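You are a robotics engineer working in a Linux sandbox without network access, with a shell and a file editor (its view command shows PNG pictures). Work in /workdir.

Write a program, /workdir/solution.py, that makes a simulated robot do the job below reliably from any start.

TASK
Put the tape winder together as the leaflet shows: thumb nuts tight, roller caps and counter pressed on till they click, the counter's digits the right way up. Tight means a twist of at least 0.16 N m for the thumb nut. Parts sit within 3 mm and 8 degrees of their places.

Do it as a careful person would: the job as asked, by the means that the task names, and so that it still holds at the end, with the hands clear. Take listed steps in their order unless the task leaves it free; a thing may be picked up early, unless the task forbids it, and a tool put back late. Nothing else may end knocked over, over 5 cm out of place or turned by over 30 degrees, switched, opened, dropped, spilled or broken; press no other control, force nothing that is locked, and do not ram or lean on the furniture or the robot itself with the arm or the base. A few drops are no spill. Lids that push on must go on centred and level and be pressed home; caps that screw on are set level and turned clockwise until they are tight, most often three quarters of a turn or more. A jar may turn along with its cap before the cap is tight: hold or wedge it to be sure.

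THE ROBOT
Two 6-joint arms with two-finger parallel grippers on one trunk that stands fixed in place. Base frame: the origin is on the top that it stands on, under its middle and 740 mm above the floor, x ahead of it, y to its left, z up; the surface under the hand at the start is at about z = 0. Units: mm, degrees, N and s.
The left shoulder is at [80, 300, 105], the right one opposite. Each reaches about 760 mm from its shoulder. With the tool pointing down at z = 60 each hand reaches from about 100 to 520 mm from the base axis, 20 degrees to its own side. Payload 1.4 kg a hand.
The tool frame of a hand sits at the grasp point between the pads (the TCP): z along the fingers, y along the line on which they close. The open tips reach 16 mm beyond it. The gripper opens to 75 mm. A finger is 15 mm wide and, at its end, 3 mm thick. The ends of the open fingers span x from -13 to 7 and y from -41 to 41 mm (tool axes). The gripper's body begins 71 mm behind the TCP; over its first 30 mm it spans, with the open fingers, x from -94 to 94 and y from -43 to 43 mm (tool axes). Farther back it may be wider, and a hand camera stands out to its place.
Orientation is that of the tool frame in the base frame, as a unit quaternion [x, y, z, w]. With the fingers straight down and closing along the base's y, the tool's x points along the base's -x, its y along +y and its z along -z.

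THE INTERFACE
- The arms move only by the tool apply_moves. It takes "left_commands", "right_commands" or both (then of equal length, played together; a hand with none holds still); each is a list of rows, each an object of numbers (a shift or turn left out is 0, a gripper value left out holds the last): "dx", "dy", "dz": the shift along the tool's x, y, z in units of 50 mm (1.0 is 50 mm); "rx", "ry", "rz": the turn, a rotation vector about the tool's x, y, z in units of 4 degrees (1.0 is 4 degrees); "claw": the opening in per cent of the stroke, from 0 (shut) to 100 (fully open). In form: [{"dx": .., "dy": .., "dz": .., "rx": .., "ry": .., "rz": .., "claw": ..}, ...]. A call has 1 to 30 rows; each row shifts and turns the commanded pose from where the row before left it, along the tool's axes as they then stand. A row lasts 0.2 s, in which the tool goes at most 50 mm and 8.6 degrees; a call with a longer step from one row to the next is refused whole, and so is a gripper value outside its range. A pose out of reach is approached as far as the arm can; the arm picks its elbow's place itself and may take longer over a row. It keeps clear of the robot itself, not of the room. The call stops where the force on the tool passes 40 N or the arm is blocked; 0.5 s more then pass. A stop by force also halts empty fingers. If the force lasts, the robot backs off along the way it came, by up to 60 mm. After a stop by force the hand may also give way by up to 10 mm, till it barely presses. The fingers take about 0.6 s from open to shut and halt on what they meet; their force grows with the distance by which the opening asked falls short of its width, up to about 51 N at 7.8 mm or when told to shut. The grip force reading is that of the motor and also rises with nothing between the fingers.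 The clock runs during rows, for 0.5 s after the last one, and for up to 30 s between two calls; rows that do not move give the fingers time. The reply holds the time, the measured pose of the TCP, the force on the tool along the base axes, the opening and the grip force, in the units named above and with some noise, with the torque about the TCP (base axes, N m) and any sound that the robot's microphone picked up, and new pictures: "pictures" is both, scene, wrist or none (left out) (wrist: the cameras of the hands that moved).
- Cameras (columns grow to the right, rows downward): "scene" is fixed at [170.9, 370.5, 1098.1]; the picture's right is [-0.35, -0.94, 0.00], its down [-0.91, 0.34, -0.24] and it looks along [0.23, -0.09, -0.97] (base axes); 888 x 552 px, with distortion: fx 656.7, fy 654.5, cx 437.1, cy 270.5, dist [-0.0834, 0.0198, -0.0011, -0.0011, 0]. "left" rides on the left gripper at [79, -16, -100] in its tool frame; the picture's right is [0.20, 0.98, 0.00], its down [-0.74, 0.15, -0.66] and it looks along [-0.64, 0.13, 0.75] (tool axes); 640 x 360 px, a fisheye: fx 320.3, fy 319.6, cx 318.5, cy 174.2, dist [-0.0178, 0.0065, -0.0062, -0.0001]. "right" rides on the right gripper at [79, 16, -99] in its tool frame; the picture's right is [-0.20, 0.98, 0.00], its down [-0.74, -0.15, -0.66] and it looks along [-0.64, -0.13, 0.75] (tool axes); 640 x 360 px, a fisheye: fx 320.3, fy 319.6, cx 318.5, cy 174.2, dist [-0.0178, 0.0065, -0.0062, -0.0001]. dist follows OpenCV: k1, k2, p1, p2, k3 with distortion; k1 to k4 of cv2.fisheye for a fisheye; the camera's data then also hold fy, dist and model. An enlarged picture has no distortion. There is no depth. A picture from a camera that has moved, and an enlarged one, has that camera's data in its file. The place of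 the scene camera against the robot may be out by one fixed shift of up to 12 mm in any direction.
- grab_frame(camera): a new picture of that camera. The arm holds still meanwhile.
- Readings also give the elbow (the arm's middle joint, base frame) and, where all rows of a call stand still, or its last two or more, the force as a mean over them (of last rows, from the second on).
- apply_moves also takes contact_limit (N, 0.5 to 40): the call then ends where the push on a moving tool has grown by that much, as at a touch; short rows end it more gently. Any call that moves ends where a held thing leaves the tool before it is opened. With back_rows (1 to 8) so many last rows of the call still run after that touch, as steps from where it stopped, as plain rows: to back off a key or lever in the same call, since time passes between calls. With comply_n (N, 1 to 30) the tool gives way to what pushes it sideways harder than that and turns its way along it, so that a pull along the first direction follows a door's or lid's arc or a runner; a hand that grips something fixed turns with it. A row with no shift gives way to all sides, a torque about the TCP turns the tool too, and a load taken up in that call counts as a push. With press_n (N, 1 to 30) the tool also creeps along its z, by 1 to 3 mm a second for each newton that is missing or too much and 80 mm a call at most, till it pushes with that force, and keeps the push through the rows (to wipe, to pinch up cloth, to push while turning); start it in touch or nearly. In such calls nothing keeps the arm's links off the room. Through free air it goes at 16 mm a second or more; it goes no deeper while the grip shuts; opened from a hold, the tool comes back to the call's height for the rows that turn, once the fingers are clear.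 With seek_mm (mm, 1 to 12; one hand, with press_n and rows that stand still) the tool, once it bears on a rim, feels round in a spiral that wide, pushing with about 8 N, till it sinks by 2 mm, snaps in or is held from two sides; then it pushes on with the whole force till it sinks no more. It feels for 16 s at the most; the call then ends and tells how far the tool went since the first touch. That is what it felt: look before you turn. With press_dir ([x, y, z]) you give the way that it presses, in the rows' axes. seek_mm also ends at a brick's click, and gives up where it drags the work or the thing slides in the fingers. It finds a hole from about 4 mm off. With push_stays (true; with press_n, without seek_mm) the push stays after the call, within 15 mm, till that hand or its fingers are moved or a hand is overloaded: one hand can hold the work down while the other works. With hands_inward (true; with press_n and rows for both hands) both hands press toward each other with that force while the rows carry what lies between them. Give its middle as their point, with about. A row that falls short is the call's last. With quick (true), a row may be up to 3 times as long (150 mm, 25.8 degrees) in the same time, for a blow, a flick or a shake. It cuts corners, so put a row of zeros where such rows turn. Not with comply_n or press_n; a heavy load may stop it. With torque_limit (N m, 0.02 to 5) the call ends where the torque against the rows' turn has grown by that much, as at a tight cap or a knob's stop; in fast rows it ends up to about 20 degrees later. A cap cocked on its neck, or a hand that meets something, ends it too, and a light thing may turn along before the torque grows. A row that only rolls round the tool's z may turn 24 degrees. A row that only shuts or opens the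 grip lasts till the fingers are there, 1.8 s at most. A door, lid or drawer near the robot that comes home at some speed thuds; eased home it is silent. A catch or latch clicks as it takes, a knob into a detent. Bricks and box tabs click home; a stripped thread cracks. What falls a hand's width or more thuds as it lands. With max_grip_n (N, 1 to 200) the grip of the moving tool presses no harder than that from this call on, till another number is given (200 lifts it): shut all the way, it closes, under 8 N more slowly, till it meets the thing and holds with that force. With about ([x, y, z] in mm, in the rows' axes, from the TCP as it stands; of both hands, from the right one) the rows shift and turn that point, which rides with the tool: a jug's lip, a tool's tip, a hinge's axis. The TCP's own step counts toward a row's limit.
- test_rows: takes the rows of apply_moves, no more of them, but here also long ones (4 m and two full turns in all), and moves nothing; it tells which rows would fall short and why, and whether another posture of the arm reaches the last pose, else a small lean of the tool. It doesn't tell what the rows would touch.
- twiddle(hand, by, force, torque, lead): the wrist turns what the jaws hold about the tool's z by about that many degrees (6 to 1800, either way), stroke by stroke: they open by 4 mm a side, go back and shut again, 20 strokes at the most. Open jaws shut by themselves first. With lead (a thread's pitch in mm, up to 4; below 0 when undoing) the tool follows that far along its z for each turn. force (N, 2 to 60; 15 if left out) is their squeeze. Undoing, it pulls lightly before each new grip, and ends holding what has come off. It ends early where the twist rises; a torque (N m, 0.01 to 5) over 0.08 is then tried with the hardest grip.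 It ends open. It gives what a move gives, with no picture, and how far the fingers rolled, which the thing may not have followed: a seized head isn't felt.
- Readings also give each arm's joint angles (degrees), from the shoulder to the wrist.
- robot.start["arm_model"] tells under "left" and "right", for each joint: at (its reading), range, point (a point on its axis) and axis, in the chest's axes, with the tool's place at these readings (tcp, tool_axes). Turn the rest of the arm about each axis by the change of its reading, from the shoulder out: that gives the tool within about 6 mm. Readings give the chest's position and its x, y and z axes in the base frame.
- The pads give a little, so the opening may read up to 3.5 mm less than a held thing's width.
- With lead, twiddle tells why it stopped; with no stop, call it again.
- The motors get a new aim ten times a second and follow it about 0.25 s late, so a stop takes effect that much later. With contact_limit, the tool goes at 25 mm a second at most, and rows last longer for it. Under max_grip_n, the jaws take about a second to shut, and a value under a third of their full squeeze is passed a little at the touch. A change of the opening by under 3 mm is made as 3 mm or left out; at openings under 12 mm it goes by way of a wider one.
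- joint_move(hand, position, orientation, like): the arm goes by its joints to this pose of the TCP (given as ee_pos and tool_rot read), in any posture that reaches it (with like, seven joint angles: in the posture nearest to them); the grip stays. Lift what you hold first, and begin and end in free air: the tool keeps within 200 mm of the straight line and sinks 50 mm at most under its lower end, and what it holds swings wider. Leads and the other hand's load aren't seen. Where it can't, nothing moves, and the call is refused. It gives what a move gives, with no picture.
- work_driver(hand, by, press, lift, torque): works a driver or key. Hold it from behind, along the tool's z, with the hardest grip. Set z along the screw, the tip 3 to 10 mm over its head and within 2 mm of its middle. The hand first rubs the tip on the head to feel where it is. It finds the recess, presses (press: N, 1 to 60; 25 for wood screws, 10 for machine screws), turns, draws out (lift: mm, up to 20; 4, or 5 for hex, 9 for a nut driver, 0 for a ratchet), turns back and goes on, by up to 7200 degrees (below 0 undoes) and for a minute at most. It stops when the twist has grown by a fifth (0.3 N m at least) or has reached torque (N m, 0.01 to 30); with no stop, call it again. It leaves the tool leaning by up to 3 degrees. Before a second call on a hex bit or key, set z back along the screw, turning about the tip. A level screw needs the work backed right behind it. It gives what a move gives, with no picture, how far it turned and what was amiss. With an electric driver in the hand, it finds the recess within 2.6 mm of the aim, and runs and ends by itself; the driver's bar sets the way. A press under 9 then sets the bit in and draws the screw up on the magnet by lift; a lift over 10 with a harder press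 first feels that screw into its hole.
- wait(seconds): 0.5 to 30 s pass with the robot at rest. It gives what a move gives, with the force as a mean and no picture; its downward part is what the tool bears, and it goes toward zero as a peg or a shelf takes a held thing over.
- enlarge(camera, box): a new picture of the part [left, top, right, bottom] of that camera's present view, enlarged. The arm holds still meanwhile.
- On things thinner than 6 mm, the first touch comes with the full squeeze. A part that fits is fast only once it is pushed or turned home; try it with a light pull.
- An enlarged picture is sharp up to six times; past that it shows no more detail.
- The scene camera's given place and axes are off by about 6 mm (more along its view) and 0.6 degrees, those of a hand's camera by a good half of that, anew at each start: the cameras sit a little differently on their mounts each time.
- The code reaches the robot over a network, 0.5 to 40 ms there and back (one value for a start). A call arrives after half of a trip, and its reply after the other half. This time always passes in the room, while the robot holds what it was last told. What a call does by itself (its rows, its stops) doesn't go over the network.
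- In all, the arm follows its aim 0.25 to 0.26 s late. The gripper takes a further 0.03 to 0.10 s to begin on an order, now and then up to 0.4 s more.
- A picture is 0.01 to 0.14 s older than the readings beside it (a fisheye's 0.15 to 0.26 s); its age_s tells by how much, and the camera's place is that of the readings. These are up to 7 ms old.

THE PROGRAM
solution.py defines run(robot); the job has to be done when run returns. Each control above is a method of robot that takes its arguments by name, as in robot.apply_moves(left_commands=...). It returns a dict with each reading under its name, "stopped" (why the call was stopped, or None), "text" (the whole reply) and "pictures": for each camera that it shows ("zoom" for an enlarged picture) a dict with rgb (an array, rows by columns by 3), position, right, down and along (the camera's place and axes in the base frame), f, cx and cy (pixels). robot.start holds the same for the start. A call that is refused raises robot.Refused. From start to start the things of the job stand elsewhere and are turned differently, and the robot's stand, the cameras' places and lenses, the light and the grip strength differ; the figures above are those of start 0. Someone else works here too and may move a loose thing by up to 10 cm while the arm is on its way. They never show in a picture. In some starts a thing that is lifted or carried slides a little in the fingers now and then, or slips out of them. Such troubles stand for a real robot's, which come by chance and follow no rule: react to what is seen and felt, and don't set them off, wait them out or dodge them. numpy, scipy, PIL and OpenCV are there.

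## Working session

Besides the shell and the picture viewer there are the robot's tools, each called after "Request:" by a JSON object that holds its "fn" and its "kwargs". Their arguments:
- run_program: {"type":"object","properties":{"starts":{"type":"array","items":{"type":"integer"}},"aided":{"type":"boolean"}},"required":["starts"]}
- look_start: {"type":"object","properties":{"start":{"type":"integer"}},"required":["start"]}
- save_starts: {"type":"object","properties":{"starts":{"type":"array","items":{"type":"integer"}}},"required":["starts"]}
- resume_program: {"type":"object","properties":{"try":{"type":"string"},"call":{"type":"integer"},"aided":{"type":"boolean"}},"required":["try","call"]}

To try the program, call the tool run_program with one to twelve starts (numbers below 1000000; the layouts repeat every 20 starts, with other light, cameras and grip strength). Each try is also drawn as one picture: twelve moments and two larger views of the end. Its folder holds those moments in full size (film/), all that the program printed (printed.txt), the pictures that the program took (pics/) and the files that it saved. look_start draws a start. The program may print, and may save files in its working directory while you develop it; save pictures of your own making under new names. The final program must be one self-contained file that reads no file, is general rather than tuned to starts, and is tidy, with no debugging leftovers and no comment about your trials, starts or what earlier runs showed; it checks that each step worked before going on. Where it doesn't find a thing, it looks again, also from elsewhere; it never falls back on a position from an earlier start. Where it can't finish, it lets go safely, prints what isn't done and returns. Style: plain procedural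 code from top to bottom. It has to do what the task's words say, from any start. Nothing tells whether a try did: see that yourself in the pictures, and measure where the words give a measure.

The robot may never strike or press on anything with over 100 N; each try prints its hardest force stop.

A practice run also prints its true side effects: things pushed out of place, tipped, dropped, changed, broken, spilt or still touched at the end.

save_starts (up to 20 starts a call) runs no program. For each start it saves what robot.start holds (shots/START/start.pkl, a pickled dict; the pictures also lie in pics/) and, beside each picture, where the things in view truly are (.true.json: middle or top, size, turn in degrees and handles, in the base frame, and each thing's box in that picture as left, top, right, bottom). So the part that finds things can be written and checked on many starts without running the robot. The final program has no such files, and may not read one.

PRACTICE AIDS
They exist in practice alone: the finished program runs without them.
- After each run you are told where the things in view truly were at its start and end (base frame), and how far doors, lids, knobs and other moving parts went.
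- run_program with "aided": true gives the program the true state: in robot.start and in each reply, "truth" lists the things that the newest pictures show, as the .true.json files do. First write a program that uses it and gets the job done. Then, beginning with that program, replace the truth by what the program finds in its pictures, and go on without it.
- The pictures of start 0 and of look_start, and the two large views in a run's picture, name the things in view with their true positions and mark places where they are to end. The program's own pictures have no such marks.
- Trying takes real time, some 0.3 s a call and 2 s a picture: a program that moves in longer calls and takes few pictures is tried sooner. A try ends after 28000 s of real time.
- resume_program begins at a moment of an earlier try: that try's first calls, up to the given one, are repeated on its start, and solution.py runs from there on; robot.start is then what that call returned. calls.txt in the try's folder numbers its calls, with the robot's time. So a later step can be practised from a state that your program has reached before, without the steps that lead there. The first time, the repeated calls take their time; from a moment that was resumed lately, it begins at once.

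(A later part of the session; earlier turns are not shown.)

```bash
cd /workdir; cat src/p7.py src/p8.py src/t0.py src/t15.py src/dbg.py
```

```text
# ---------------------------------------------------------------- drawing a far part nearer

def free_spots(part):
    """Nearer places to which a part can slide in a straight line without meeting a tray's rim or another thing."""
    start, ticks = part.pose[:3, 3], np.arange(-160, 161, 10)
    spots = start + [(x, y, 0) for x in ticks for y in ticks if radius(start + (x, y, 0)) < radius(start) - 12]
    ways = np.linspace(start, spots, 24)
    room = np.min([off_rims(ways), (np.abs(apply(inv(S.base.pose), ways)[..., :2]) - (135, 80)).max(-1)] +
                  [np.linalg.norm((ways - other.pose[:3, 3])[..., :2], axis=-1) - other.reach
                   for other in S.things[1:] if other is not part], axis=0) - part.reach - 5
    return spots[(room >= np.minimum(room[0] - 1, 0)).all(0) & (room[-1] > 0)]


def fingertip_pose(point, tilt, roll):
    """The tool's pose with the lowest corner of the shut fingers at a point."""
    T = hand_pose((0, 0, 0), bearing(point), tilt) @ turn(2, roll)
    tips = apply(T, [(x, y, 17) for x in (-6, 0.5, 7) for y in (-2.8, 2.8)])
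    return shift(*(point - np.r_[tips[:, :2].mean(0), tips[:, 2].min()])) @ T


def finger_place(part, tilt, roll):
    """Where a fingertip can drag a part: on the near side of a flange's disc, in a ring's hole, else on the top.
    None if that is out of reach."""
    foot = part.pose[:3, 3]
    places = [foot + (0, 0, part.height - 5 * (part.name in ('full roll', 'empty core')))]
    if 'flange' in part.name:
        places = [polar(bearing(foot), radius(foot) - inset, foot[2] + 3) for inset in range(27, 41, 2)]
    return next((place for place in places
                 if readings_for(fingertip_pose(place + (0, 0, 4), tilt, roll)) is not None), None)


def plan_drag(part):
    """The tilt and roll of the hand, and the way for the part, that bring it nearest, or None. A finger that lies
    flatter than these attitudes allow does not touch with its pad, and slides."""
    foot, options = part.pose[:3, 3], []
    find_tray(look_towards(polar(bearing(foot), radius(foot) - 50, 0)), 0)
    attitudes = [(tilt, roll) for tilt in (25, 30, 35, 40) for roll in (0, -45, -90, 90)]
    spots = free_spots(part)
    for tilt, roll in attitudes + [(42, -98), (42, 98), (44, -107), (44, 107)]:
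        start = finger_place(part, tilt, roll)
        if start is not None and clearance(fingertip_pose(start, tilt, roll), 0, part) > 5:
            awkward = 0.3 * tilt + 0.03 * abs(roll) + 2 * (radius(foot) - radius(start))
            awkward += 10 * (not within_reach(fingertip_pose(start, tilt, roll)))
            options += [(max(radius(spot), 550) + 0.15 * np.linalg.norm(spot - foot) + awkward, tilt, roll, start, spot - foot)
                        for spot in spots]
    for _, tilt, roll, start, way in sorted(options, key=lambda option: option[0]):
        if all(clearance(fingertip_pose(start + share * way, tilt, roll), 0, part) > 7 for share in (1, 0.7, 0.35)):
            return tilt, roll, way
    return None


def drag(part, tilt, roll, way):
    """Lays a fingertip on a part that is too far to grasp and slides it nearer, as long as it follows. The strokes
    are brisk, since the pad creeps on a slow one. The light core is only hooked, as a push would cock it."""
    note('drag', tilt, roll, way)
    set_claw(0)
    T = fingertip_pose(finger_place(part, tilt, roll), tilt, roll)
    travel(true_pose(raised(T, T[2, 3] + 36)))
    follow(part, 8)
    start = finger_place(part, tilt, roll)
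    if start is None:
        return
    T = fingertip_pose(start, tilt, roll)
    steer([raised(T, T[2, 3] + 12), need(shift(0, 0, 2) @ T)], step=10)
    length, force = np.linalg.norm(way), 0 if part.name == 'empty core' else 5
    steer([need(T)], push=(0, 0, -force))
    note('finger', (S.tool - T)[:3, 3], S.reply['left_contact_force'])
    for mark in np.linspace(12, length, int(length / 22) + 2):
        held, before = inv(S.tool) @ part.pose, part.pose
        goal = need(fingertip_pose(start + mark / length * way, tilt, roll))
        steer([goal], step=45, pause=False, push=force * (0.37 * way / length - (0, 0, 1)))
        note('finger', (S.tool - true_pose(goal))[:3, 3], S.reply['left_contact_force'])
        part.pose = shift(*(S.tool @ held - before)[:2, 3], 0) @ before
        if not look_at_loose(part, 8):
            part.pose = before
            break
        if np.linalg.norm(apply(inv(part.pose) @ S.tool, (0, 0, 17))[:2]) > part.reach - 3 or lean(part.pose) > 8:
            break
    relax()
    rise(35)


# ---------------------------------------------------------------- the job

def nearest_loose(name):
    return min([part for part in known(name) if part.seat is None], default=None, key=lambda part: radius(part.pose[:3, 3]))


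def find_again(part):
    forget(part)
    search(part.name, part.pose[:3, 3])


def fetch(job):
    """Takes the nearest loose part for a job. One that is too far is drawn nearer first, and one that has fallen over
    or cannot be put on as it lies is set down anew."""
    for _ in range(7):
        if not nearest_loose(job.name):
            search(job.name, S.base.pose[:3, 3])
        part = nearest_loose(job.name)
        steepest = 34 if part.reach > 27 else 46
        grasp = None if fallen(part) else plan_grasp(part, job, steepest)
        way = plan_drag(part) if not grasp and radius(part.pose[:3, 3]) > 480 and not over_plate(part.pose) else None
        if way and not (fallen(part) and plan_righting(part)):
            drag(part, *way)
            continue
        grasp = None if fallen(part) else grasp or plan_grasp(part, job, 46)
        if grasp:
            return take(part, *grasp)
        grasp = plan_righting(part) if fallen(part) else plan_grasp(part, None, 46)
        if not grasp:
            find_again(part)
            break
        take(part, *grasp)
        lift()
        look_in_hand()
        find_again(set_down())
    raise Trouble('no way was found to take the ' + job.name)


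def look_at_seat(job, part):
    """Looks for a part on its guide; if it is there, updates its pose and returns that as seen from its seat."""
    picture = look_at_base()
    seat = S.base.pose @ job.seat
    fits = []
    for height in np.arange(0, job.mouth + 3, 4):
        expected = seat @ shift(0, 0, height)
        fits.append(fit_thing(picture, part, expected, (0.7, 0.7, 3, 1.5, 1.5, 5 if part.keyed else 0.01), 2.5))
        if fits[-1][1] > 0.75:
            break
    T, share = max(fits, key=lambda fit: fit[1])
    note('on seat', part.name, untwist(inv(seat) @ T), share, colour_misfit(picture, part, T))
    if share > 0.5 and colour_misfit(picture, part, T) < 2.2:
        part.pose = T
        return inv(seat) @ T
    return None


def seated(job, part):
    T = look_at_seat(job, part)
    return T is not None and np.linalg.norm(T[:3, 3]) < 2 and angle_between(np.eye(4), T) < 6


def fit_part(job):
    """One try at a job; a part that is on its guide already is taken there."""
    if S.started:
        grasp = plan_grasp(S.started, job, 46)
        if not grasp:
            raise Trouble('there is no way to take the ' + job.name + ' again')
        take(S.started, *grasp)
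    elif not S.held:
        fetch(job)
    if not (S.started and on_guide(job)):
        S.started = None
        put_on(job)
    S.started = S.held
    {'counter': press_home, 'roller cap': press_home, 'thumb nut': screw_home}.get(job.name, slide_home)(job)
    part = let_go()
    if not seated(job, part):
        raise Trouble('the ' + job.name + ' was not seen at its place')
    part.seat = job.seat


def recover(job, keep):
    """Gets the hand clear after a trouble and finds out where the part has got to. A part that is still held well
    may be kept in the fingers."""
    part = S.held or S.started
    if S.held and not S.started:
        set_claw(0, part.squeeze)
        if holding() and keep:
            return
        if holding():
            lift()
            return find_again(set_down())
    if S.held:
        let_go()
    else:
        relax()
        rise(40)
    S.started = None
    if part and over_plate(part.pose):
        look_towards(apply(S.base.pose @ job.seat, (0, 0, 0)), 200)
        if look_at_seat(job, part) is not None:
            S.started = part
            return
    if part:
        find_again(part)


def do_job(job):
    S.started, S.clicked = None, False
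    for attempt in range(8):
        try:
            if attempt:
                recover(job, attempt % 2)
            fit_part(job)
            return
        except Trouble as trouble:
            note('TROUBLE', trouble)
            print('Trying again:', trouble)
    raise Trouble('the ' + job.name + ' could not be fitted')


def crank_askew(crank):
    """Looks how far the crank has turned from the way that the leaflet shows."""
    picture = look_at_base()
    T, share = fit_loose(picture, crank, 1, 0.2, 2)
    if share < 0.5:
        raise Trouble('the crank was not seen')
    angle = heading((inv(S.base.pose) @ T)[:3, 0])
    note('crank', angle, share)
    crank.seat = shift(*crank.seat[:3, 3]) @ turn(2, angle)
    place_base(S.base.pose)
    return angle


def knob_poses(crank, by, yaw, tilt):
    """The tool's poses that swing the crank's knob round by an angle, facing along yaw halfway."""
    T = hand_pose((0, 0, 0), yaw - by / 2, tilt)
    grip = inv(crank.pose) @ shift(*apply(crank.pose, (*KNOB, 8)) - apply(T, (0, 0, 16))) @ T
    return [crank.pose @ turn(2, angle) @ grip for angle in np.linspace(0, by, 6)]


def square_crank():
    """The crank turns freely and may have moved since it was put on: takes its knob and swings it back."""
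    crank = known('crank flange')[0]
    for _ in range(8):
        look_towards(crank.pose[:3, 3], 210)
        by = np.clip(-crank_askew(crank), -50, 50)
        if abs(by) < 4:
            return
        attitudes = [(bearing(crank.pose[:3, 3]) + away, tilt) for away in range(-60, 61, 15) for tilt in (12, 20, 28)]
        yaw, tilt = min(attitudes, key=lambda attitude: max(
            awkwardness(T, clearance(T, 24, crank)) if within_reach(T) else np.inf for T in knob_poses(crank, by, *attitude)))
        note('knob', yaw, tilt, [clearance(T, 24, crank) for T in knob_poses(crank, by, yaw, tilt)])
        set_claw(24)
        travel(shift(0, 0, 35) @ knob_poses(crank, by, yaw, tilt)[0])
        steer([need(shift(0, 0, 14) @ knob_poses(crank, by, yaw, tilt)[0])], step=10)
        look_at_base()
        poses = knob_poses(crank, by, yaw, tilt)
        steer([need(poses[0])], step=5)
        set_claw(0, 8)
        note('knob gap', S.gap, (S.tool - poses[0])[:3, 3])
        steer([need(T) for T in poses[1:]], step=5, pause=False)
        note('knob miss', (S.tool - poses[-1])[:3, 3], S.reply['left_contact_force'])
        relax()
        set_claw(24)
        rise(40)
        crank.seat = crank.seat @ turn(2, by)
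        place_base(S.base.pose)
    raise Trouble('the crank does not point as the leaflet shows')


def withdraw():
    """Lets go of what is held and takes the hand clear."""
    try:
        if S.held and not S.started and holding():
            lift()
            set_down()
        elif S.held:
            let_go()
        travel(hand_pose(polar(10, 200, 200), 10, 20))
    except Trouble as trouble:
        print('The hand could not withdraw fully:', trouble)


def run(robot):
    left = list(JOBS)
    try:
        begin(robot)
        calibrate_arm()
        survey()
        while left:
            note('=====', left[0].name, checkpoint(left[0].name))
            do_job(left[0])
            left.pop(0)
        square_crank()
    except (Trouble, robot.Refused) as trouble:
        print('Giving up:', trouble)
    withdraw()
    print('Not done: ' + ', '.join(job.name for job in left) if left else 'The tape winder is put together.')
_do_job=do_job
def do_job(job):
    DBG.draw=True
    _do_job(job)
def run(robot):
    global crank_askew
    restore(robot,'039_start25',961)
    cap=[p for p in known('roller cap') if p.seat is None][0];cap.seat=JOBS[-1].seat;place_base(S.base.pose)
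    ca=crank_askew
    for off in (0,-60,0):
        crank_askew=lambda c: wrap(ca(c)-off)
        try: square_crank()
        except Trouble as t: note('TROUBLE',t)
    withdraw()


# ================= development hooks
import pickle,time,traceback
np.set_printoptions(precision=2,suppress=True,linewidth=200)
DBG=SimpleNamespace(draw=False,n=0,moves=[],shots=[],calls=0,cmd=np.eye(4),t0=time.time())
def note(*w):
    with open('log.txt','a') as f: print('[%d]'%DBG.calls,*[round(float(x),2) if isinstance(x,(float,np.floating)) else x for x in w],file=f)
class Spy:
    def __init__(s,r): s.r=r;s.start=r.start;s.Refused=r.Refused
    def __getattr__(s,k):
        def f(**a):
            DBG.calls+=1
            for r in a.get('left_commands',[]): DBG.cmd=DBG.cmd@twist([r.get(n,0)*u for n,u in zip(('dx','dy','dz','rx','ry','rz'),(50,50,50,4,4,4))])
            o=getattr(s.r,k)(**a)
            if k not in('enlarge','grab_frame','test_rows'):
                L=[l for l in o['text'].split('\n') if l.strip() and not l.startswith(('left joints','right joints','left_','right_','chest','t:','stops so far'))]
                if 0: pass
                elif L: note('   >>',k,{x:y for x,y in a.items() if 'commands' not in x},'|',' / '.join(L))
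            return o
        return f
_take_in=take_in
def take_in(r):
    _take_in(r)
    DBG.moves.append(dict(cmd=DBG.cmd,raw=np.delete(r['left_joint angles'],2),pos=r['left_ee_pos'],rot=r['left_tool_rot'],call=DBG.calls,t=r['t'],aim=(S.q if S.aim is None else S.aim).copy(),q=S.q.copy(),tool=S.tool,F=r['left_contact_force'],M=r['left_wrist_torque'],gap=S.gap,gf=r['left_finger_force'],stopped=r['stopped'],held=S.held.name if S.held else None))
def overlay(picture,T,edges,tag):
    img=picture.image.astype(np.uint8).copy();k=1.5
    img=cv2.resize(img,None,fx=k,fy=k,interpolation=cv2.INTER_CUBIC)
    if len(edges):
        for u in project(picture,apply(T,edges[:,:3])): cv2.circle(img,tuple(np.round(((u+.5)*k-.5)*16).astype(int).tolist()),14,(255,0,255),-1,cv2.LINE_AA,4)
    cv2.putText(img,'%d c%d %s'%(DBG.n,DBG.calls,tag),(4,22),0,.8,(255,255,0),2,cv2.LINE_AA)
    cv2.imwrite('v%04d_c%d.jpg'%(DBG.n,DBG.calls),img[...,::-1],[1,88]);DBG.n+=1
_fit_thing=fit_thing
def fit_thing(picture,thing,expected,spread,slack):
    T,share=_fit_thing(picture,thing,expected,spread,slack);pictures=[picture]
    if getattr(DBG,'draw',True):
        for p in pictures: overlay(p,T,visible_edges(p,thing,T),'%s %.2f'%(thing.name,share))
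        if getattr(DBG,'keep',False): DBG.shots.append(dict(call=DBG.calls,name=thing.name,T=T,expected=expected,share=share,held=thing is S.held,pics=[{**{k:v for k,v in vars(p).items() if not k.startswith('tensor')},'image':p.image.round().astype(np.uint8)} for p in pictures]))
    return T,share
def checkpoint(tag=''):
    pickle.dump({k:v for k,v in vars(S).items() if k not in('robot','reply')},open('ck%d.pkl'%DBG.calls,'wb'))
def restore(robot,run,call):
    import glob
    d=glob.glob('/workdir/runs/%s*'%run)[0];c=max(k for k in (int(f.split('/ck')[1][:-4]) for f in glob.glob(d+'/ck*.pkl')) if k<=call)
    vars(S).update(pickle.load(open(d+'/ck%d.pkl'%c,'rb')));S.robot=robot;S.reply=robot.start;DBG.calls=call;DBG.draw=DBG.keep=True;S.command=getattr(S,'command',forward(S.aim));S.started=getattr(S,'started',None);S.clicked=getattr(S,'clicked',False)
    S.base.form=BASE
    if not hasattr(S,'trays'): S.trays={0:S.base.pose@shift(-285,76,0),1:S.base.pose@shift(285,76,0)}
    if c!=call:
        S.aim=[m for m in pickle.load(open(d+'/log.pkl','rb'))['moves'] if m['call']<=call][-1]['aim'];take_in(robot.start);anchor()
    for p in S.things:
        if p.name in KINDS: vars(p).update(vars(KINDS[p.name]))
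_run=run
def run(robot):
    try: _run(Spy(robot))
    except Exception: note(traceback.format_exc());print(traceback.format_exc()[-600:])
    note('real s',time.time()-DBG.t0,'sim t',S.reply['t'])
    pickle.dump(dict(moves=DBG.moves,shots=DBG.shots,S={k:v for k,v in vars(S).items() if k not in('robot','reply')}),open('log.pkl','wb'))
```

```bash
cd /workdir; cat runs/041_start25/log.txt | cut -c1-220 | head -150; ls runs/041_start25/film; cat runs/041_start25/printed.txt
```

```text
[966] base [ 1.22  0.25  1.59  0.09 -0.04 -0.17] 0.72
[966] crank 46.94 0.83
[966] knob -14.33 28 [np.float64(9.39628137387373), np.float64(9.471759689409055), np.float64(9.631334119932163), np.float64(9.467132483778471), np.float64(9.395220453533266), np.float64(9.415747431864492)]
[971] base [-0.63 -0.31  0.32 -0.01 -0.18  0.14] 0.71
[973] knob gap 9.3 [ 0.64 -0.6  -1.49]
[976] knob miss [ 0.13 -1.07 -1.17] [2.4, -2.0, -0.1]
[983] base [ 0.2   0.09 -0.46  0.11  0.01 -0.07] 0.73
[983] crank 1.31 0.82
[987] base [ 0.52  0.25 -0.11  0.02 -0.01 -0.07] 0.74
[987] crank 1.15 0.83
[987] knob 0.65 28 [np.float64(24.994465398900225), np.float64(25.127698844947922), np.float64(25.03559110502585), np.float64(24.915426358939527), np.float64(24.888264461154215), np.float64(24.914621511809777)]
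[992] base [-0.35  0.33 -0.07  0.19 -0.45  0.22] 0.68
[994] knob gap 9.1 [-0.69  0.66 -2.16]
[997] knob miss [-0.75  0.5  -1.66] [2.8, -1.5, -0.2]
[1004] base [-0.09 -0.4   0.43  0.1   0.1  -0.11] 0.73
[1004] crank -56.75 0.81
[1008] base [ 0.27 -0.22 -0.9   0.02 -0.01  0.02] 0.75
[1008] crank -56.73 0.8
[1008] knob -14.31 28 [np.float64(19.1556217138007), np.float64(19.21192422706632), np.float64(19.321663185294746), np.float64(19.307692860772683), np.float64(19.20353521826619), np.float64(19.152824241437607)]
[1013] base [-0.18 -0.08  1.25  0.19 -0.21  0.08] 0.67
[1015] knob gap 8.9 [-0.63  0.06 -2.11]
[1018] knob miss [-0.69 -0.11 -1.34] [-2.3, 1.6, -0.6]
[1025] base [-0.13  0.36 -0.6   0.25  0.04 -0.08] 0.71
[1025] crank -13.55 0.78
[1025] knob 15.72 28 [np.float64(23.11722501308693), np.float64(23.13701424632611), np.float64(23.254923306109156), np.float64(23.25915287060952), np.float64(23.1387779455004), np.float64(23.116518902433)]
[1030] base [-0.43 -0.5   0.59  0.06 -0.12  0.35] 0.59
[1032] knob gap 9.3 [-1.08  0.13 -2.13]
[1033] knob miss [-1.01 -0.48 -1.35] [-2.5, 1.8, -1.5]
[1040] base [ 0.59  0.47 -0.18  0.22  0.09 -0.32] 0.71
[1040] crank -8.33 0.79
[1040] knob 15.69 28 [np.float64(20.999040849273918), np.float64(21.05611616327228), np.float64(21.150202066246003), np.float64(21.164715282899643), np.float64(21.065959500287647), np.float64(21.004205992257873)]
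[1045] base [-0.16  0.39  0.16  0.21 -0.13  0.19] 0.58
[1047] knob gap 8.7 [-0.99  0.89 -2.49]
[1048] knob miss [-0.78 -0.12 -1.85] [-1.0, 2.3, -3.3]
[1055] base [-0.34 -0.67 -0.37  0.28  0.07 -0.05] 0.71
[1055] crank -7.11 0.82
[1055] knob 15.78 28 [np.float64(20.451992879376782), np.float64(20.509225928083318), np.float64(20.593402873325836), np.float64(20.613756522798), np.float64(20.52412094546363), np.float64(20.461420101616042)]
[1060] base [-0.65 -0.09 -0.08  0.19 -0.09  0.23] 0.58
[1062] knob gap 9.7 [-0.69 -1.07 -1.67]
[1063] knob miss [-1.14 -1.75 -1.34] [-0.3, 0.8, -0.3]
[1070] base [ 1.13  0.19 -0.06  0.22 -0.01 -0.36] 0.69
[1070] crank -6.65 0.78
[1070] knob 15.71 28 [np.float64(20.467200735587284), np.float64(20.52518891309478), np.float64(20.60677728708282), np.float64(20.6179391979234), np.float64(20.533573635260325), np.float64(20.472803751722225)]
[1075] base [ 0.01  0.25  0.75  0.11 -0.08  0.23] 0.58
[1077] knob gap 8.7 [-0.88  0.75 -1.65]
[1078] knob miss [-1.   -0.36 -1.15] [-0.6, 2.6, -1.9]
[1085] base [-0.15 -0.22 -0.49  0.31  0.02 -0.21] 0.71
[1085] crank -7.33 0.8
[1085] knob 15.73 28 [np.float64(20.64350210371218), np.float64(20.702312763980082), np.float64(20.789759291764092), np.float64(20.799086052845624), np.float64(20.70905007350752), np.float64(20.647645557124896)]
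[1090] base [ 0.71  1.13  0.11  0.11 -0.12  0.04] 0.58
[1092] knob gap 9.7 [-0.01  0.17 -1.8 ]
[1093] knob miss [-0.12 -0.33 -1.14] [-0.4, 2.2, -0.8]
[1100] base [-0.63 -1.28 -0.34  0.2   0.01 -0.06] 0.72
[1100] crank -3.7 0.81
[1102] real s 558.94 sim t 2188.3
00_1916s.png
01_1916s.png
02_2017s.png
03_2017s.png
04_2017s.png
05_2017s.png
06_2127s.png
07_2127s.png
08_2127s.png
09_2127s.png
10_2188s.png
11_2188s.png
```

View /workdir/runs/041_start25/film.png

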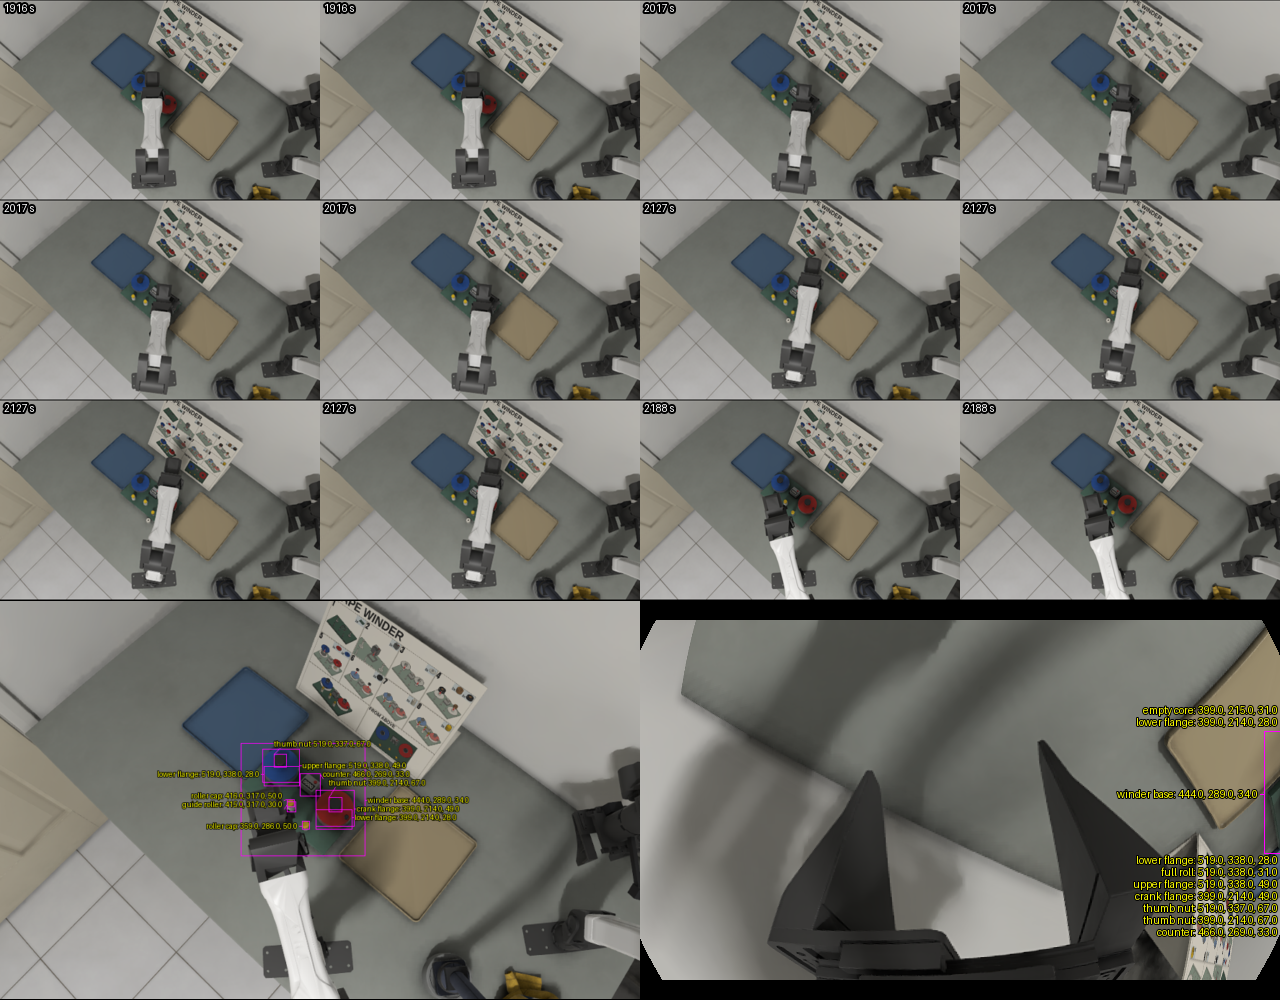

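```bash
cd /workdir; cat runs/041_start25/calls.txt | tail -142 | cut -c1-140 | head -90; ls runs/041_start25/pics | head -40; cat dev/vc.py
```

```text
961 1915.9 s enlarge
962 1916.7 s joint_move
963 1918.9 s apply_moves
964 1919.6 s joint_move
965 1919.7 s enlarge
966 1919.7 s enlarge
967 1922.9 s apply_moves
968 1926.9 s apply_moves
969 1927.6 s joint_move
970 1929.1 s apply_moves
971 1929.2 s enlarge
972 1931.7 s apply_moves
973 1933.6 s apply_moves
974 1940.2 s apply_moves
975 1946.7 s apply_moves
976 1948.7 s apply_moves
977 1949.8 s apply_moves
978 1951.0 s apply_moves
979 1952.5 s apply_moves
980 1955.8 s apply_moves
981 1956.5 s joint_move
982 1956.5 s enlarge
983 1956.6 s enlarge
984 1959.0 s apply_moves
985 1959.8 s joint_move
986 1959.8 s enlarge
987 1959.8 s enlarge
988 1963.2 s apply_moves
989 1967.3 s apply_moves
990 1968.0 s joint_move
991 1969.6 s apply_moves
992 1969.6 s enlarge
993 1972.0 s apply_moves
994 1974.5 s apply_moves
995 1981.2 s apply_moves
996 1987.7 s apply_moves
997 1992.8 s apply_moves
998 1993.8 s apply_moves
999 1994.9 s apply_moves
1000 1996.5 s apply_moves
1001 1999.5 s apply_moves
1002 2000.3 s joint_move
1003 2000.3 s enlarge
1004 2000.4 s enlarge
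1005 2002.9 s apply_moves
1006 2003.7 s joint_move
1007 2003.7 s enlarge
1008 2003.7 s enlarge
1009 2007.3 s apply_moves
1010 2010.9 s apply_moves
1011 2011.7 s joint_move
1012 2013.2 s apply_moves
1013 2013.2 s enlarge
1014 2015.4 s apply_moves
1015 2017.3 s apply_moves
1016 2023.9 s apply_moves
1017 2030.4 s apply_moves
1018 2034.8 s apply_moves
1019 2035.9 s apply_moves
1020 2037.1 s apply_moves
1021 2038.4 s apply_moves
1022 2042.1 s apply_moves
1023 2042.8 s joint_move
1024 2042.9 s enlarge
1025 2042.9 s enlarge
1026 2046.2 s apply_moves
1027 2050.1 s apply_moves
1028 2050.8 s joint_move
1029 2052.4 s apply_moves
1030 2052.4 s enlarge
1031 2055.9 s apply_moves
1032 2057.7 s apply_moves
1033 2064.0 s apply_moves
1034 2065.2 s apply_moves
1035 2066.3 s apply_moves
1036 2067.7 s apply_moves
1037 2071.6 s apply_moves
1038 2072.3 s joint_move
1039 2072.4 s enlarge
1040 2072.4 s enlarge
1041 2076.1 s apply_moves
1042 2080.0 s apply_moves
1043 2080.7 s joint_move
1044 2082.3 s apply_moves
1045 2082.3 s enlarge
1046 2085.7 s apply_moves
1047 2087.6 s apply_moves
1048 2091.9 s apply_moves
1049 2092.9 s apply_moves
1050 2094.0 s apply_moves
1025_zoom.json
1025_zoom.png
1029_zoom.json
1029_zoom.png
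1030_zoom.json
1030_zoom.png
1035_zoom.json
1035_zoom.png
1046_zoom.json
1046_zoom.png
1047_zoom.json
1047_zoom.png
1050_zoom.json
1050_zoom.png
1051_zoom.json
1051_zoom.png
1056_zoom.json
1056_zoom.png
1067_zoom.json
1067_zoom.png
1068_zoom.json
1068_zoom.png
1071_zoom.json
1071_zoom.png
1072_zoom.json
1072_zoom.png
1077_zoom.json
1077_zoom.png
1089_zoom.json
1089_zoom.png
1090_zoom.json
1090_zoom.png
1095_zoom.json
1095_zoom.png
1104_zoom.json
1104_zoom.png
1105_zoom.json
1105_zoom.png
1110_zoom.json
1110_zoom.png
# raw zoom pictures at calls: vc.py RUN "[calls]" cols width
import sys,glob,os,cv2;sys.path.insert(0,'/workdir/dev');from sheet import sheet
d=sorted(glob.glob('/workdir/runs/'+sys.argv[1]+'*'))[-1]
calls=[int(l.split()[0]) for l in open(d+'/calls.txt') if 'enlarge' in l]
fs=sorted(glob.glob(d+'/pics/*zoom.png'),key=lambda f:int(os.path.basename(f).split('_')[0]))
calls=calls[len(calls)-len(fs):]
ims=[]
for c in eval(sys.argv[2]):
    if c in calls:
        im=cv2.imread(fs[calls.index(c)])[...,::-1].copy();cv2.putText(im,str(c),(5,40),0,1.3,(255,255,0),3);ims.append(im)
sheet(ims,'/workdir/pics/s.png',int(sys.argv[3]),None,int(sys.argv[4]))
```

```bash
cd /workdir; python3 dev/vc.py 041 "[1004,1008,1013,1024,1025,1030,1039,1040,1045]" 3 600
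```

```text
(no output)
```

View /workdir/pics/s.png

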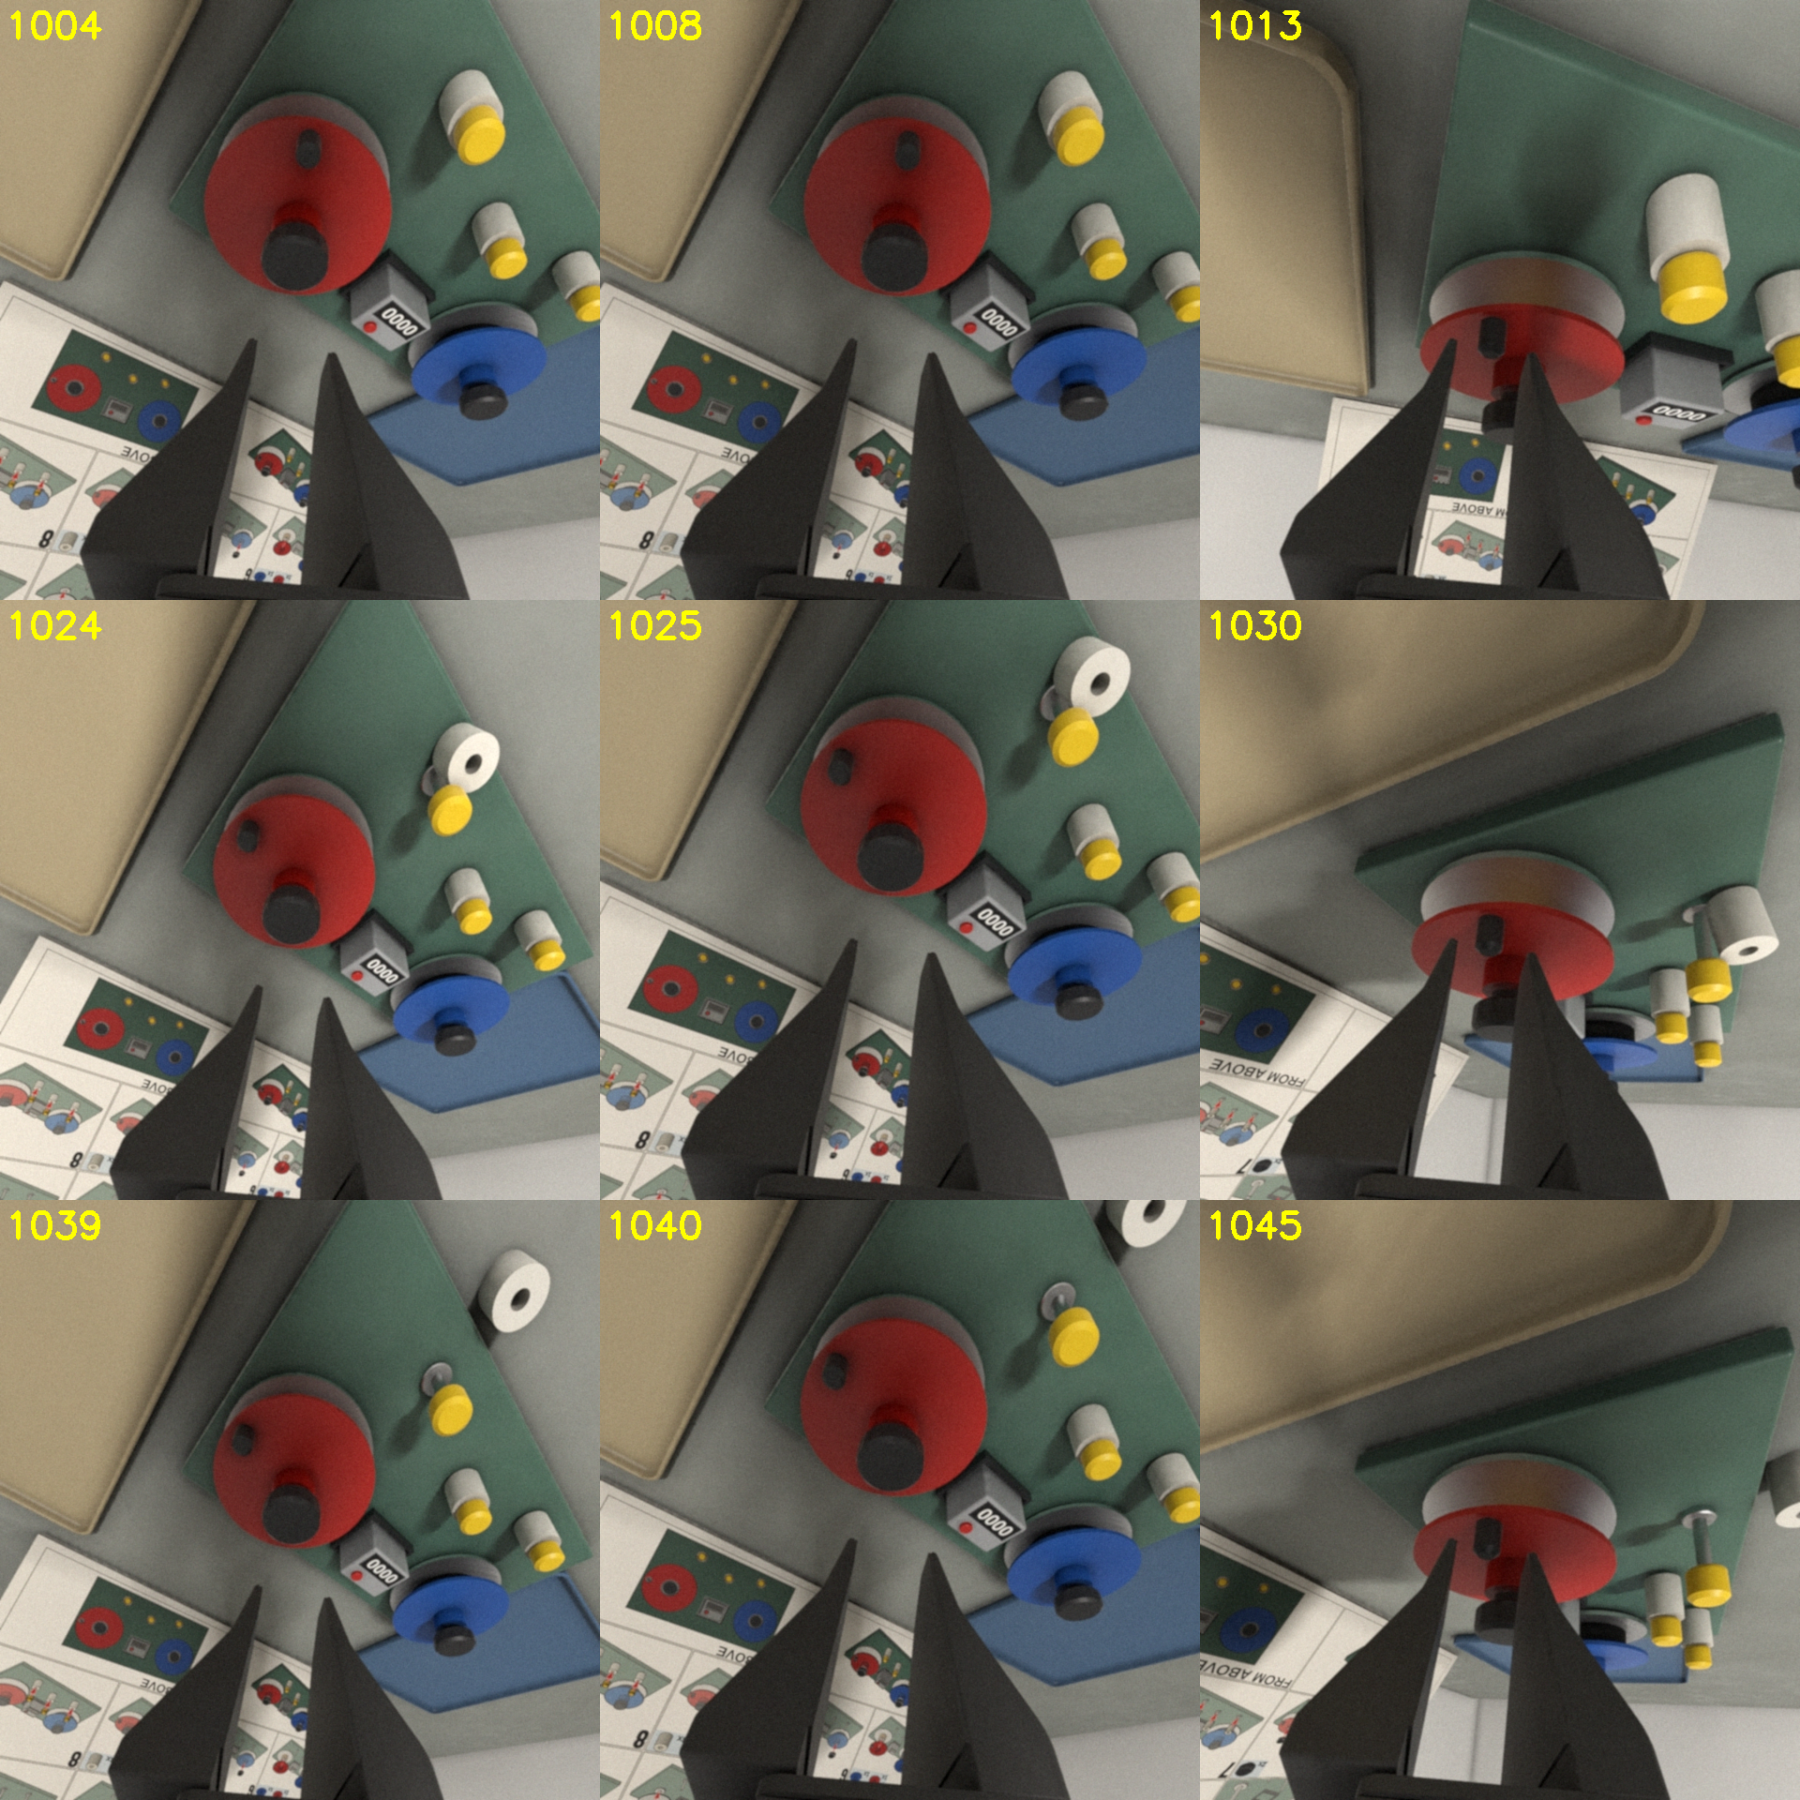

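```bash
cd /workdir; cat dev/q2.py; cat dev/off.py; cat dev/mv.py; python3 dev/mv.py 041 1012 1034 | cut -c1-230 | head -40
```

```text
exec(open('/workdir/dev/off.py').read())
run=sys.argv[1];DBG.draw=False
D=load(run);S.held=None
d=sorted(glob.glob('/workdir/runs/'+run+'*'))[-1]
calls=sorted({int(l[1:l.index(']')]) for l in open(d+'/log.txt') if '] base [' in l})
crank=known('crank flange')[0];last=-99;out=[]
for c in calls:
    if c<int(sys.argv[2]) or c<last+int(sys.argv[3]): continue
    p=picture_at(run,c,D)
    T,sh=fit_thing(p,S.base,upright(S.base.pose),(3,3,1.5,.3,.3,1),3)
    seat=T@JOBS[6].seat
    px=project(p,apply(seat,[(37,0,10)]))
    if not in_frame(p,px,30).all() or not past_fingers(p,apply(seat,[(37,0,10)]),3).all(): continue
    last=c
    knob=post(*KNOB,0,4,16)[:,:3]
    y=min(range(-40,41),key=lambda y: sample(p.image,project(p,apply(seat@turn(2,y),knob))).mean())
    P,s2=fit_thing(p,crank,seat@turn(2,y),(.7,.7,1,1,1,6),2)
    out.append('%d:%d/%.1f(%.2f)'%(c,y,heading((inv(seat)@P)[:3,0]),s2))
print(*out)
import glob,os,sys,pickle,time,json
sys.path.insert(0,'/workdir/dev');from sheet import sheet
src=''.join(open(f).read() for f in sorted(glob.glob('/workdir/src/p?.py')))+'\nif "run" not in globals():\n    def run(r): pass\n'+open('/workdir/src/dbg.py').read()
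exec(src)
def note(*w): print(*[round(float(x),2) if isinstance(x,(float,np.floating)) else x for x in w])
os.makedirs('/workdir/runs/off',exist_ok=True);os.chdir('/workdir/runs/off')
def load(run):
    D=pickle.load(open(sorted(glob.glob('/workdir/runs/'+run+'*'))[-1]+'/log.pkl','rb'));vars(S).update(D['S'])
    for s in D['shots']: s['pics']=[SimpleNamespace(**{**p,'image':p['image'].astype(np.float32)}) for p in s['pics']]
    return D
def picture_at(run,call,D=None):
    d=sorted(glob.glob('/workdir/runs/'+run+'*'))[-1]
    calls=[int(l.split()[0]) for l in open(d+'/calls.txt') if 'enlarge' in l]
    fs=sorted(glob.glob(d+'/pics/*zoom.png'),key=lambda f:int(os.path.basename(f).split('_')[0]))
    calls=calls[len(calls)-len(fs):]
    f=fs[calls.index(call)];j=json.load(open(f[:-3]+'json'));j['rgb']=cv2.imread(f)[...,::-1]
    m=[m for m in (D or pickle.load(open(d+'/log.pkl','rb')))['moves'] if m['call']<=call][-1]
    S.q,S.gap=m['q'],m['gap'];S.tool=true_pose(S.q)
    return as_picture(j)
def ck(run,call):
    vars(S).update(pickle.load(open(sorted(glob.glob('/workdir/runs/'+run+'*'))[-1]+'/ck%d.pkl'%call,'rb')))
    for p in S.things:
        if p.name in KINDS: vars(p).update(vars(KINDS[p.name]))
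def enlarges(run):
    return [int(l.split()[0]) for l in open(sorted(glob.glob('/workdir/runs/'+run+'*'))[-1]+'/calls.txt') if 'enlarge' in l]
import sys;sys.path.insert(0,'/workdir/dev')
exec(open('/workdir/dev/off.py').read())
D=load(sys.argv[1])
np.set_printoptions(precision=1)
for m in D['moves']:
    if int(sys.argv[2])<=m['call']<=int(sys.argv[3]): print(m['call'],'t%.0f'%m['t'],'tool',m['tool'][:3,3],'r%d'%radius(m['tool'][:3,3]),'q',m['q'],'lead',m['aim']-m['q'],'F',m['F'],'gap',m['gap'],m['gf'],(m['stopped'] or '')[:40])
1012 t2013 tool [362.1 224.1  73.7] r311 q [ 10.7  -3.6 121.3  39.7  78.1 -24.1] lead [-0.1  0.6  0.6 -0.8 -0.6 -0.2] F [0.3, -0.7, 0.8] gap 24.1 0.0 
1014 t2015 tool [362.3 224.2  60.7] r311 q [ 10.7  -2.8 123.6  36.5  78.1 -24.3] lead [-0.1  0.6  0.5 -0.6 -0.2 -0.3] F [-0.5, -0.9, 2.2] gap 24.1 0.0 
1015 t2017 tool [362.3 224.1  59.6] r311 q [ 10.6  -2.5 123.6  36.6  78.  -24.5] lead [-0.1  0.3  0.6 -0.6 -0.1 -0.1] F [-1.5, -0.2, 1.9] gap 8.9 33.2 
1016 t2024 tool [360.6 209.2  60.1] r313 q [ 16.3  -3.9 125.3  32.9  89.1  -2.1] lead [ 7.9  6.1 -6.9  5.8 17.6 35.3] F [1.2, 0.9, -2.8] gap 8.9 33.1 
1017 t2030 tool [364.4 194.5  60.8] r322 q [ 21.7  -1.1 122.1  35.2 100.9  20.6] lead [ 2.5  3.3 -3.8  3.6  5.8 12.6] F [-1.2, 1.9, -2.3] gap 8.9 33.6 
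1018 t2035 tool [368.4 187.5  60.5] r328 q [ 23.6   1.5 119.3  37.8 105.7  32.4] lead [ 0.6  0.8 -0.9  0.9  1.   0.8] F [-2.3, 1.6, -0.6] gap 8.9 33.1 
1019 t2036 tool [368.3 187.1  60.1] r328 q [ 23.7   1.6 119.3  37.9 105.7  32.5] lead [-0.1 -0.1  0.  -0.   0.  -0. ] F [-0.5, -0.7, 0.2] gap 8.9 33.5 
1020 t2037 tool [368.3 187.1  60.1] r328 q [ 23.7   1.6 119.3  37.9 105.7  32.5] lead [-0.1 -0.1  0.  -0.   0.  -0. ] F [0.1, -0.7, -0.9] gap 23.9 0.2 
1021 t2038 tool [368.7 187.7  98.5] r328 q [ 23.6  -0.1 112.   46.9 105.7  32.4] lead [ 0.1 -0.8 -0.8  0.8 -0.   0.1] F [0.3, 0.2, -0.8] gap 23.9 0.2 
1022 t2042 tool [394.2 217.1 148.5] r344 q [14.  10.7 87.1 67.8 91.1  1.3] lead [-0.4  0.5 -0.5  0.5 -0.6 -0.4] F [0.3, -1.3, 0.2] gap 23.9 0.1 
1023 t2043 tool [394.2 217.  148.4] r344 q [14.  10.7 87.1 67.8 91.2  1.3] lead [-0.4  0.5 -0.5  0.5 -0.7 -0.5] F [-1.3, -0.5, -1.1] gap 23.9 0.1 
1026 t2046 tool [394.3 217.2 148.4] r344 q [14.  10.6 87.2 67.7 91.2  1.3] lead [-0.4  0.6 -0.6  0.7 -0.7 -0.5] F [-0.8, 0.2, -0.3] gap 23.9 0.0 
1027 t2050 tool [365.  190.9  94.4] r323 q [ 23.4  -1.2 114.1  45.5 105.4  30.5] lead [ 0.3 -0.8  0.5 -0.8  0.5  0.4] F [3.1, -1.2, 0.3] gap 23.9 0.0 
1028 t2051 tool [365.  190.9  94.4] r323 q [ 23.4  -1.2 114.1  45.5 105.4  30.5] lead [ 0.3 -0.8  0.5 -0.8  0.5  0.4] F [2.4, -0.2, 1.4] gap 23.9 0.1 
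1029 t2052 tool [365.8 191.7  74.4] r324 q [ 23.2  -0.6 118.3  40.2 105.5  30.6] lead [-0.3  0.9  0.3 -0.5 -0.1 -0.1] F [-0.1, -1.0, 1.6] gap 23.9 0.1 
1031 t2056 tool [366.3 191.9  60.7] r324 q [ 23.2   0.4 120.5  37.1 105.4  30.3] lead [-0.2  0.8  0.3 -0.5 -0.3 -0.2] F [0.3, -0.3, 1.5] gap 23.9 0.1 
1032 t2058 tool [366.1 191.5  59.5] r324 q [ 23.2   0.6 120.6  37.  105.5  30.4] lead [-0.2  0.6  0.2 -0.3 -0.3 -0.3] F [-1.6, 1.0, 1.9] gap 9.3 7.5 
1033 t2064 tool [372.2 182.5  60.3] r333 q [ 25.3   4.9 115.3  42.7 110.6  45.4] lead [ 0.6  0.5 -0.6  0.5  1.2  0.9] F [-2.5, 1.8, -1.5] gap 9.3 7.9 
1034 t2065 tool [372. 182.  60.] r333 q [ 25.4   4.8 115.4  42.6 110.7  45.5] lead [-0.1  0.  -0.1  0.1 -0.1 -0.1] F [-0.1, 0.0, 0.1] gap 9.3 7.7 
```

```bash
cd /workdir; grep -n "=====\|TROUBLE\|>>" runs/039_start25/log.txt | grep -v "torque\|comes to rest" | cut -c1-200 | head -60
```

```text
22:[56] ===== counter None
56:[93]    >> apply_moves {} | stopped in row 3 (left hand): the arm was blocked; the commanded pose is now the measured one
57:[93] TROUBLE stopped in row 3 (left hand): the arm was blocked; the commanded pose is now the measured one
68:[113]    >> apply_moves {} | heard: snap
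72:[117] ===== lower flange None
110:[163] ===== lower flange None
171:[241] ===== empty core None
212:[282] ===== full roll None
261:[342] ===== upper flange None
291:[373] ===== crank flange None
317:[401] ===== thumb nut None
395:[613] ===== thumb nut None
464:[775] ===== guide roller None
487:[800] ===== guide roller None
510:[825] ===== guide roller None
533:[850] ===== roller cap None
550:[884] TROUBLE the winder base was not found
566:[902]    >> apply_moves {} | heard: snap
570:[906] ===== roller cap None
591:[930]    >> apply_moves {} | heard: snap
595:[934] ===== roller cap None
615:[957]    >> apply_moves {} | heard: snap
```

```bash
cd /workdir; sed -i 's/range(-40,41)/range(-70,71)/' dev/q2.py; for r in 039_start25 038_start5; do python3 dev/q2.py $r 390 8 2>&1 | tail -2 | cut -c1-1500; done; grep "=====" runs/038_start5/log.txt | head -20
```

```text
394:24/22.4(0.09) 627:38/38.8(0.63) 635:39/41.0(0.63) 662:39/40.2(0.86) 685:39/39.0(0.87) 708:39/39.1(0.88) 731:39/39.0(0.85) 744:38/36.5(0.62) 752:38/38.5(0.61) 775:38/36.7(0.67) 838:39/38.2(0.66) 850:41/40.6(0.69) 947:39/39.0(0.69) 961:39/37.9(0.63)
513:29/29.4(0.02) 528:-10/-11.5(0.69) 625:-8/-7.8(0.63) 864:1/2.6(0.75) 875:1/4.4(0.76) 1033:1/4.7(0.79) 1049:2/5.2(0.76)
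[56] ===== counter None
[109] ===== lower flange None
[183] ===== lower flange None
[274] ===== empty core None
[336] ===== full roll None
[412] ===== upper flange None
[478] ===== crank flange None
[528] ===== thumb nut None
[586] ===== thumb nut None
[635] ===== guide roller None
[683] ===== guide roller None
[729] ===== guide roller None
[875] ===== roller cap None
[949] ===== roller cap None
[999] ===== roller cap None
```

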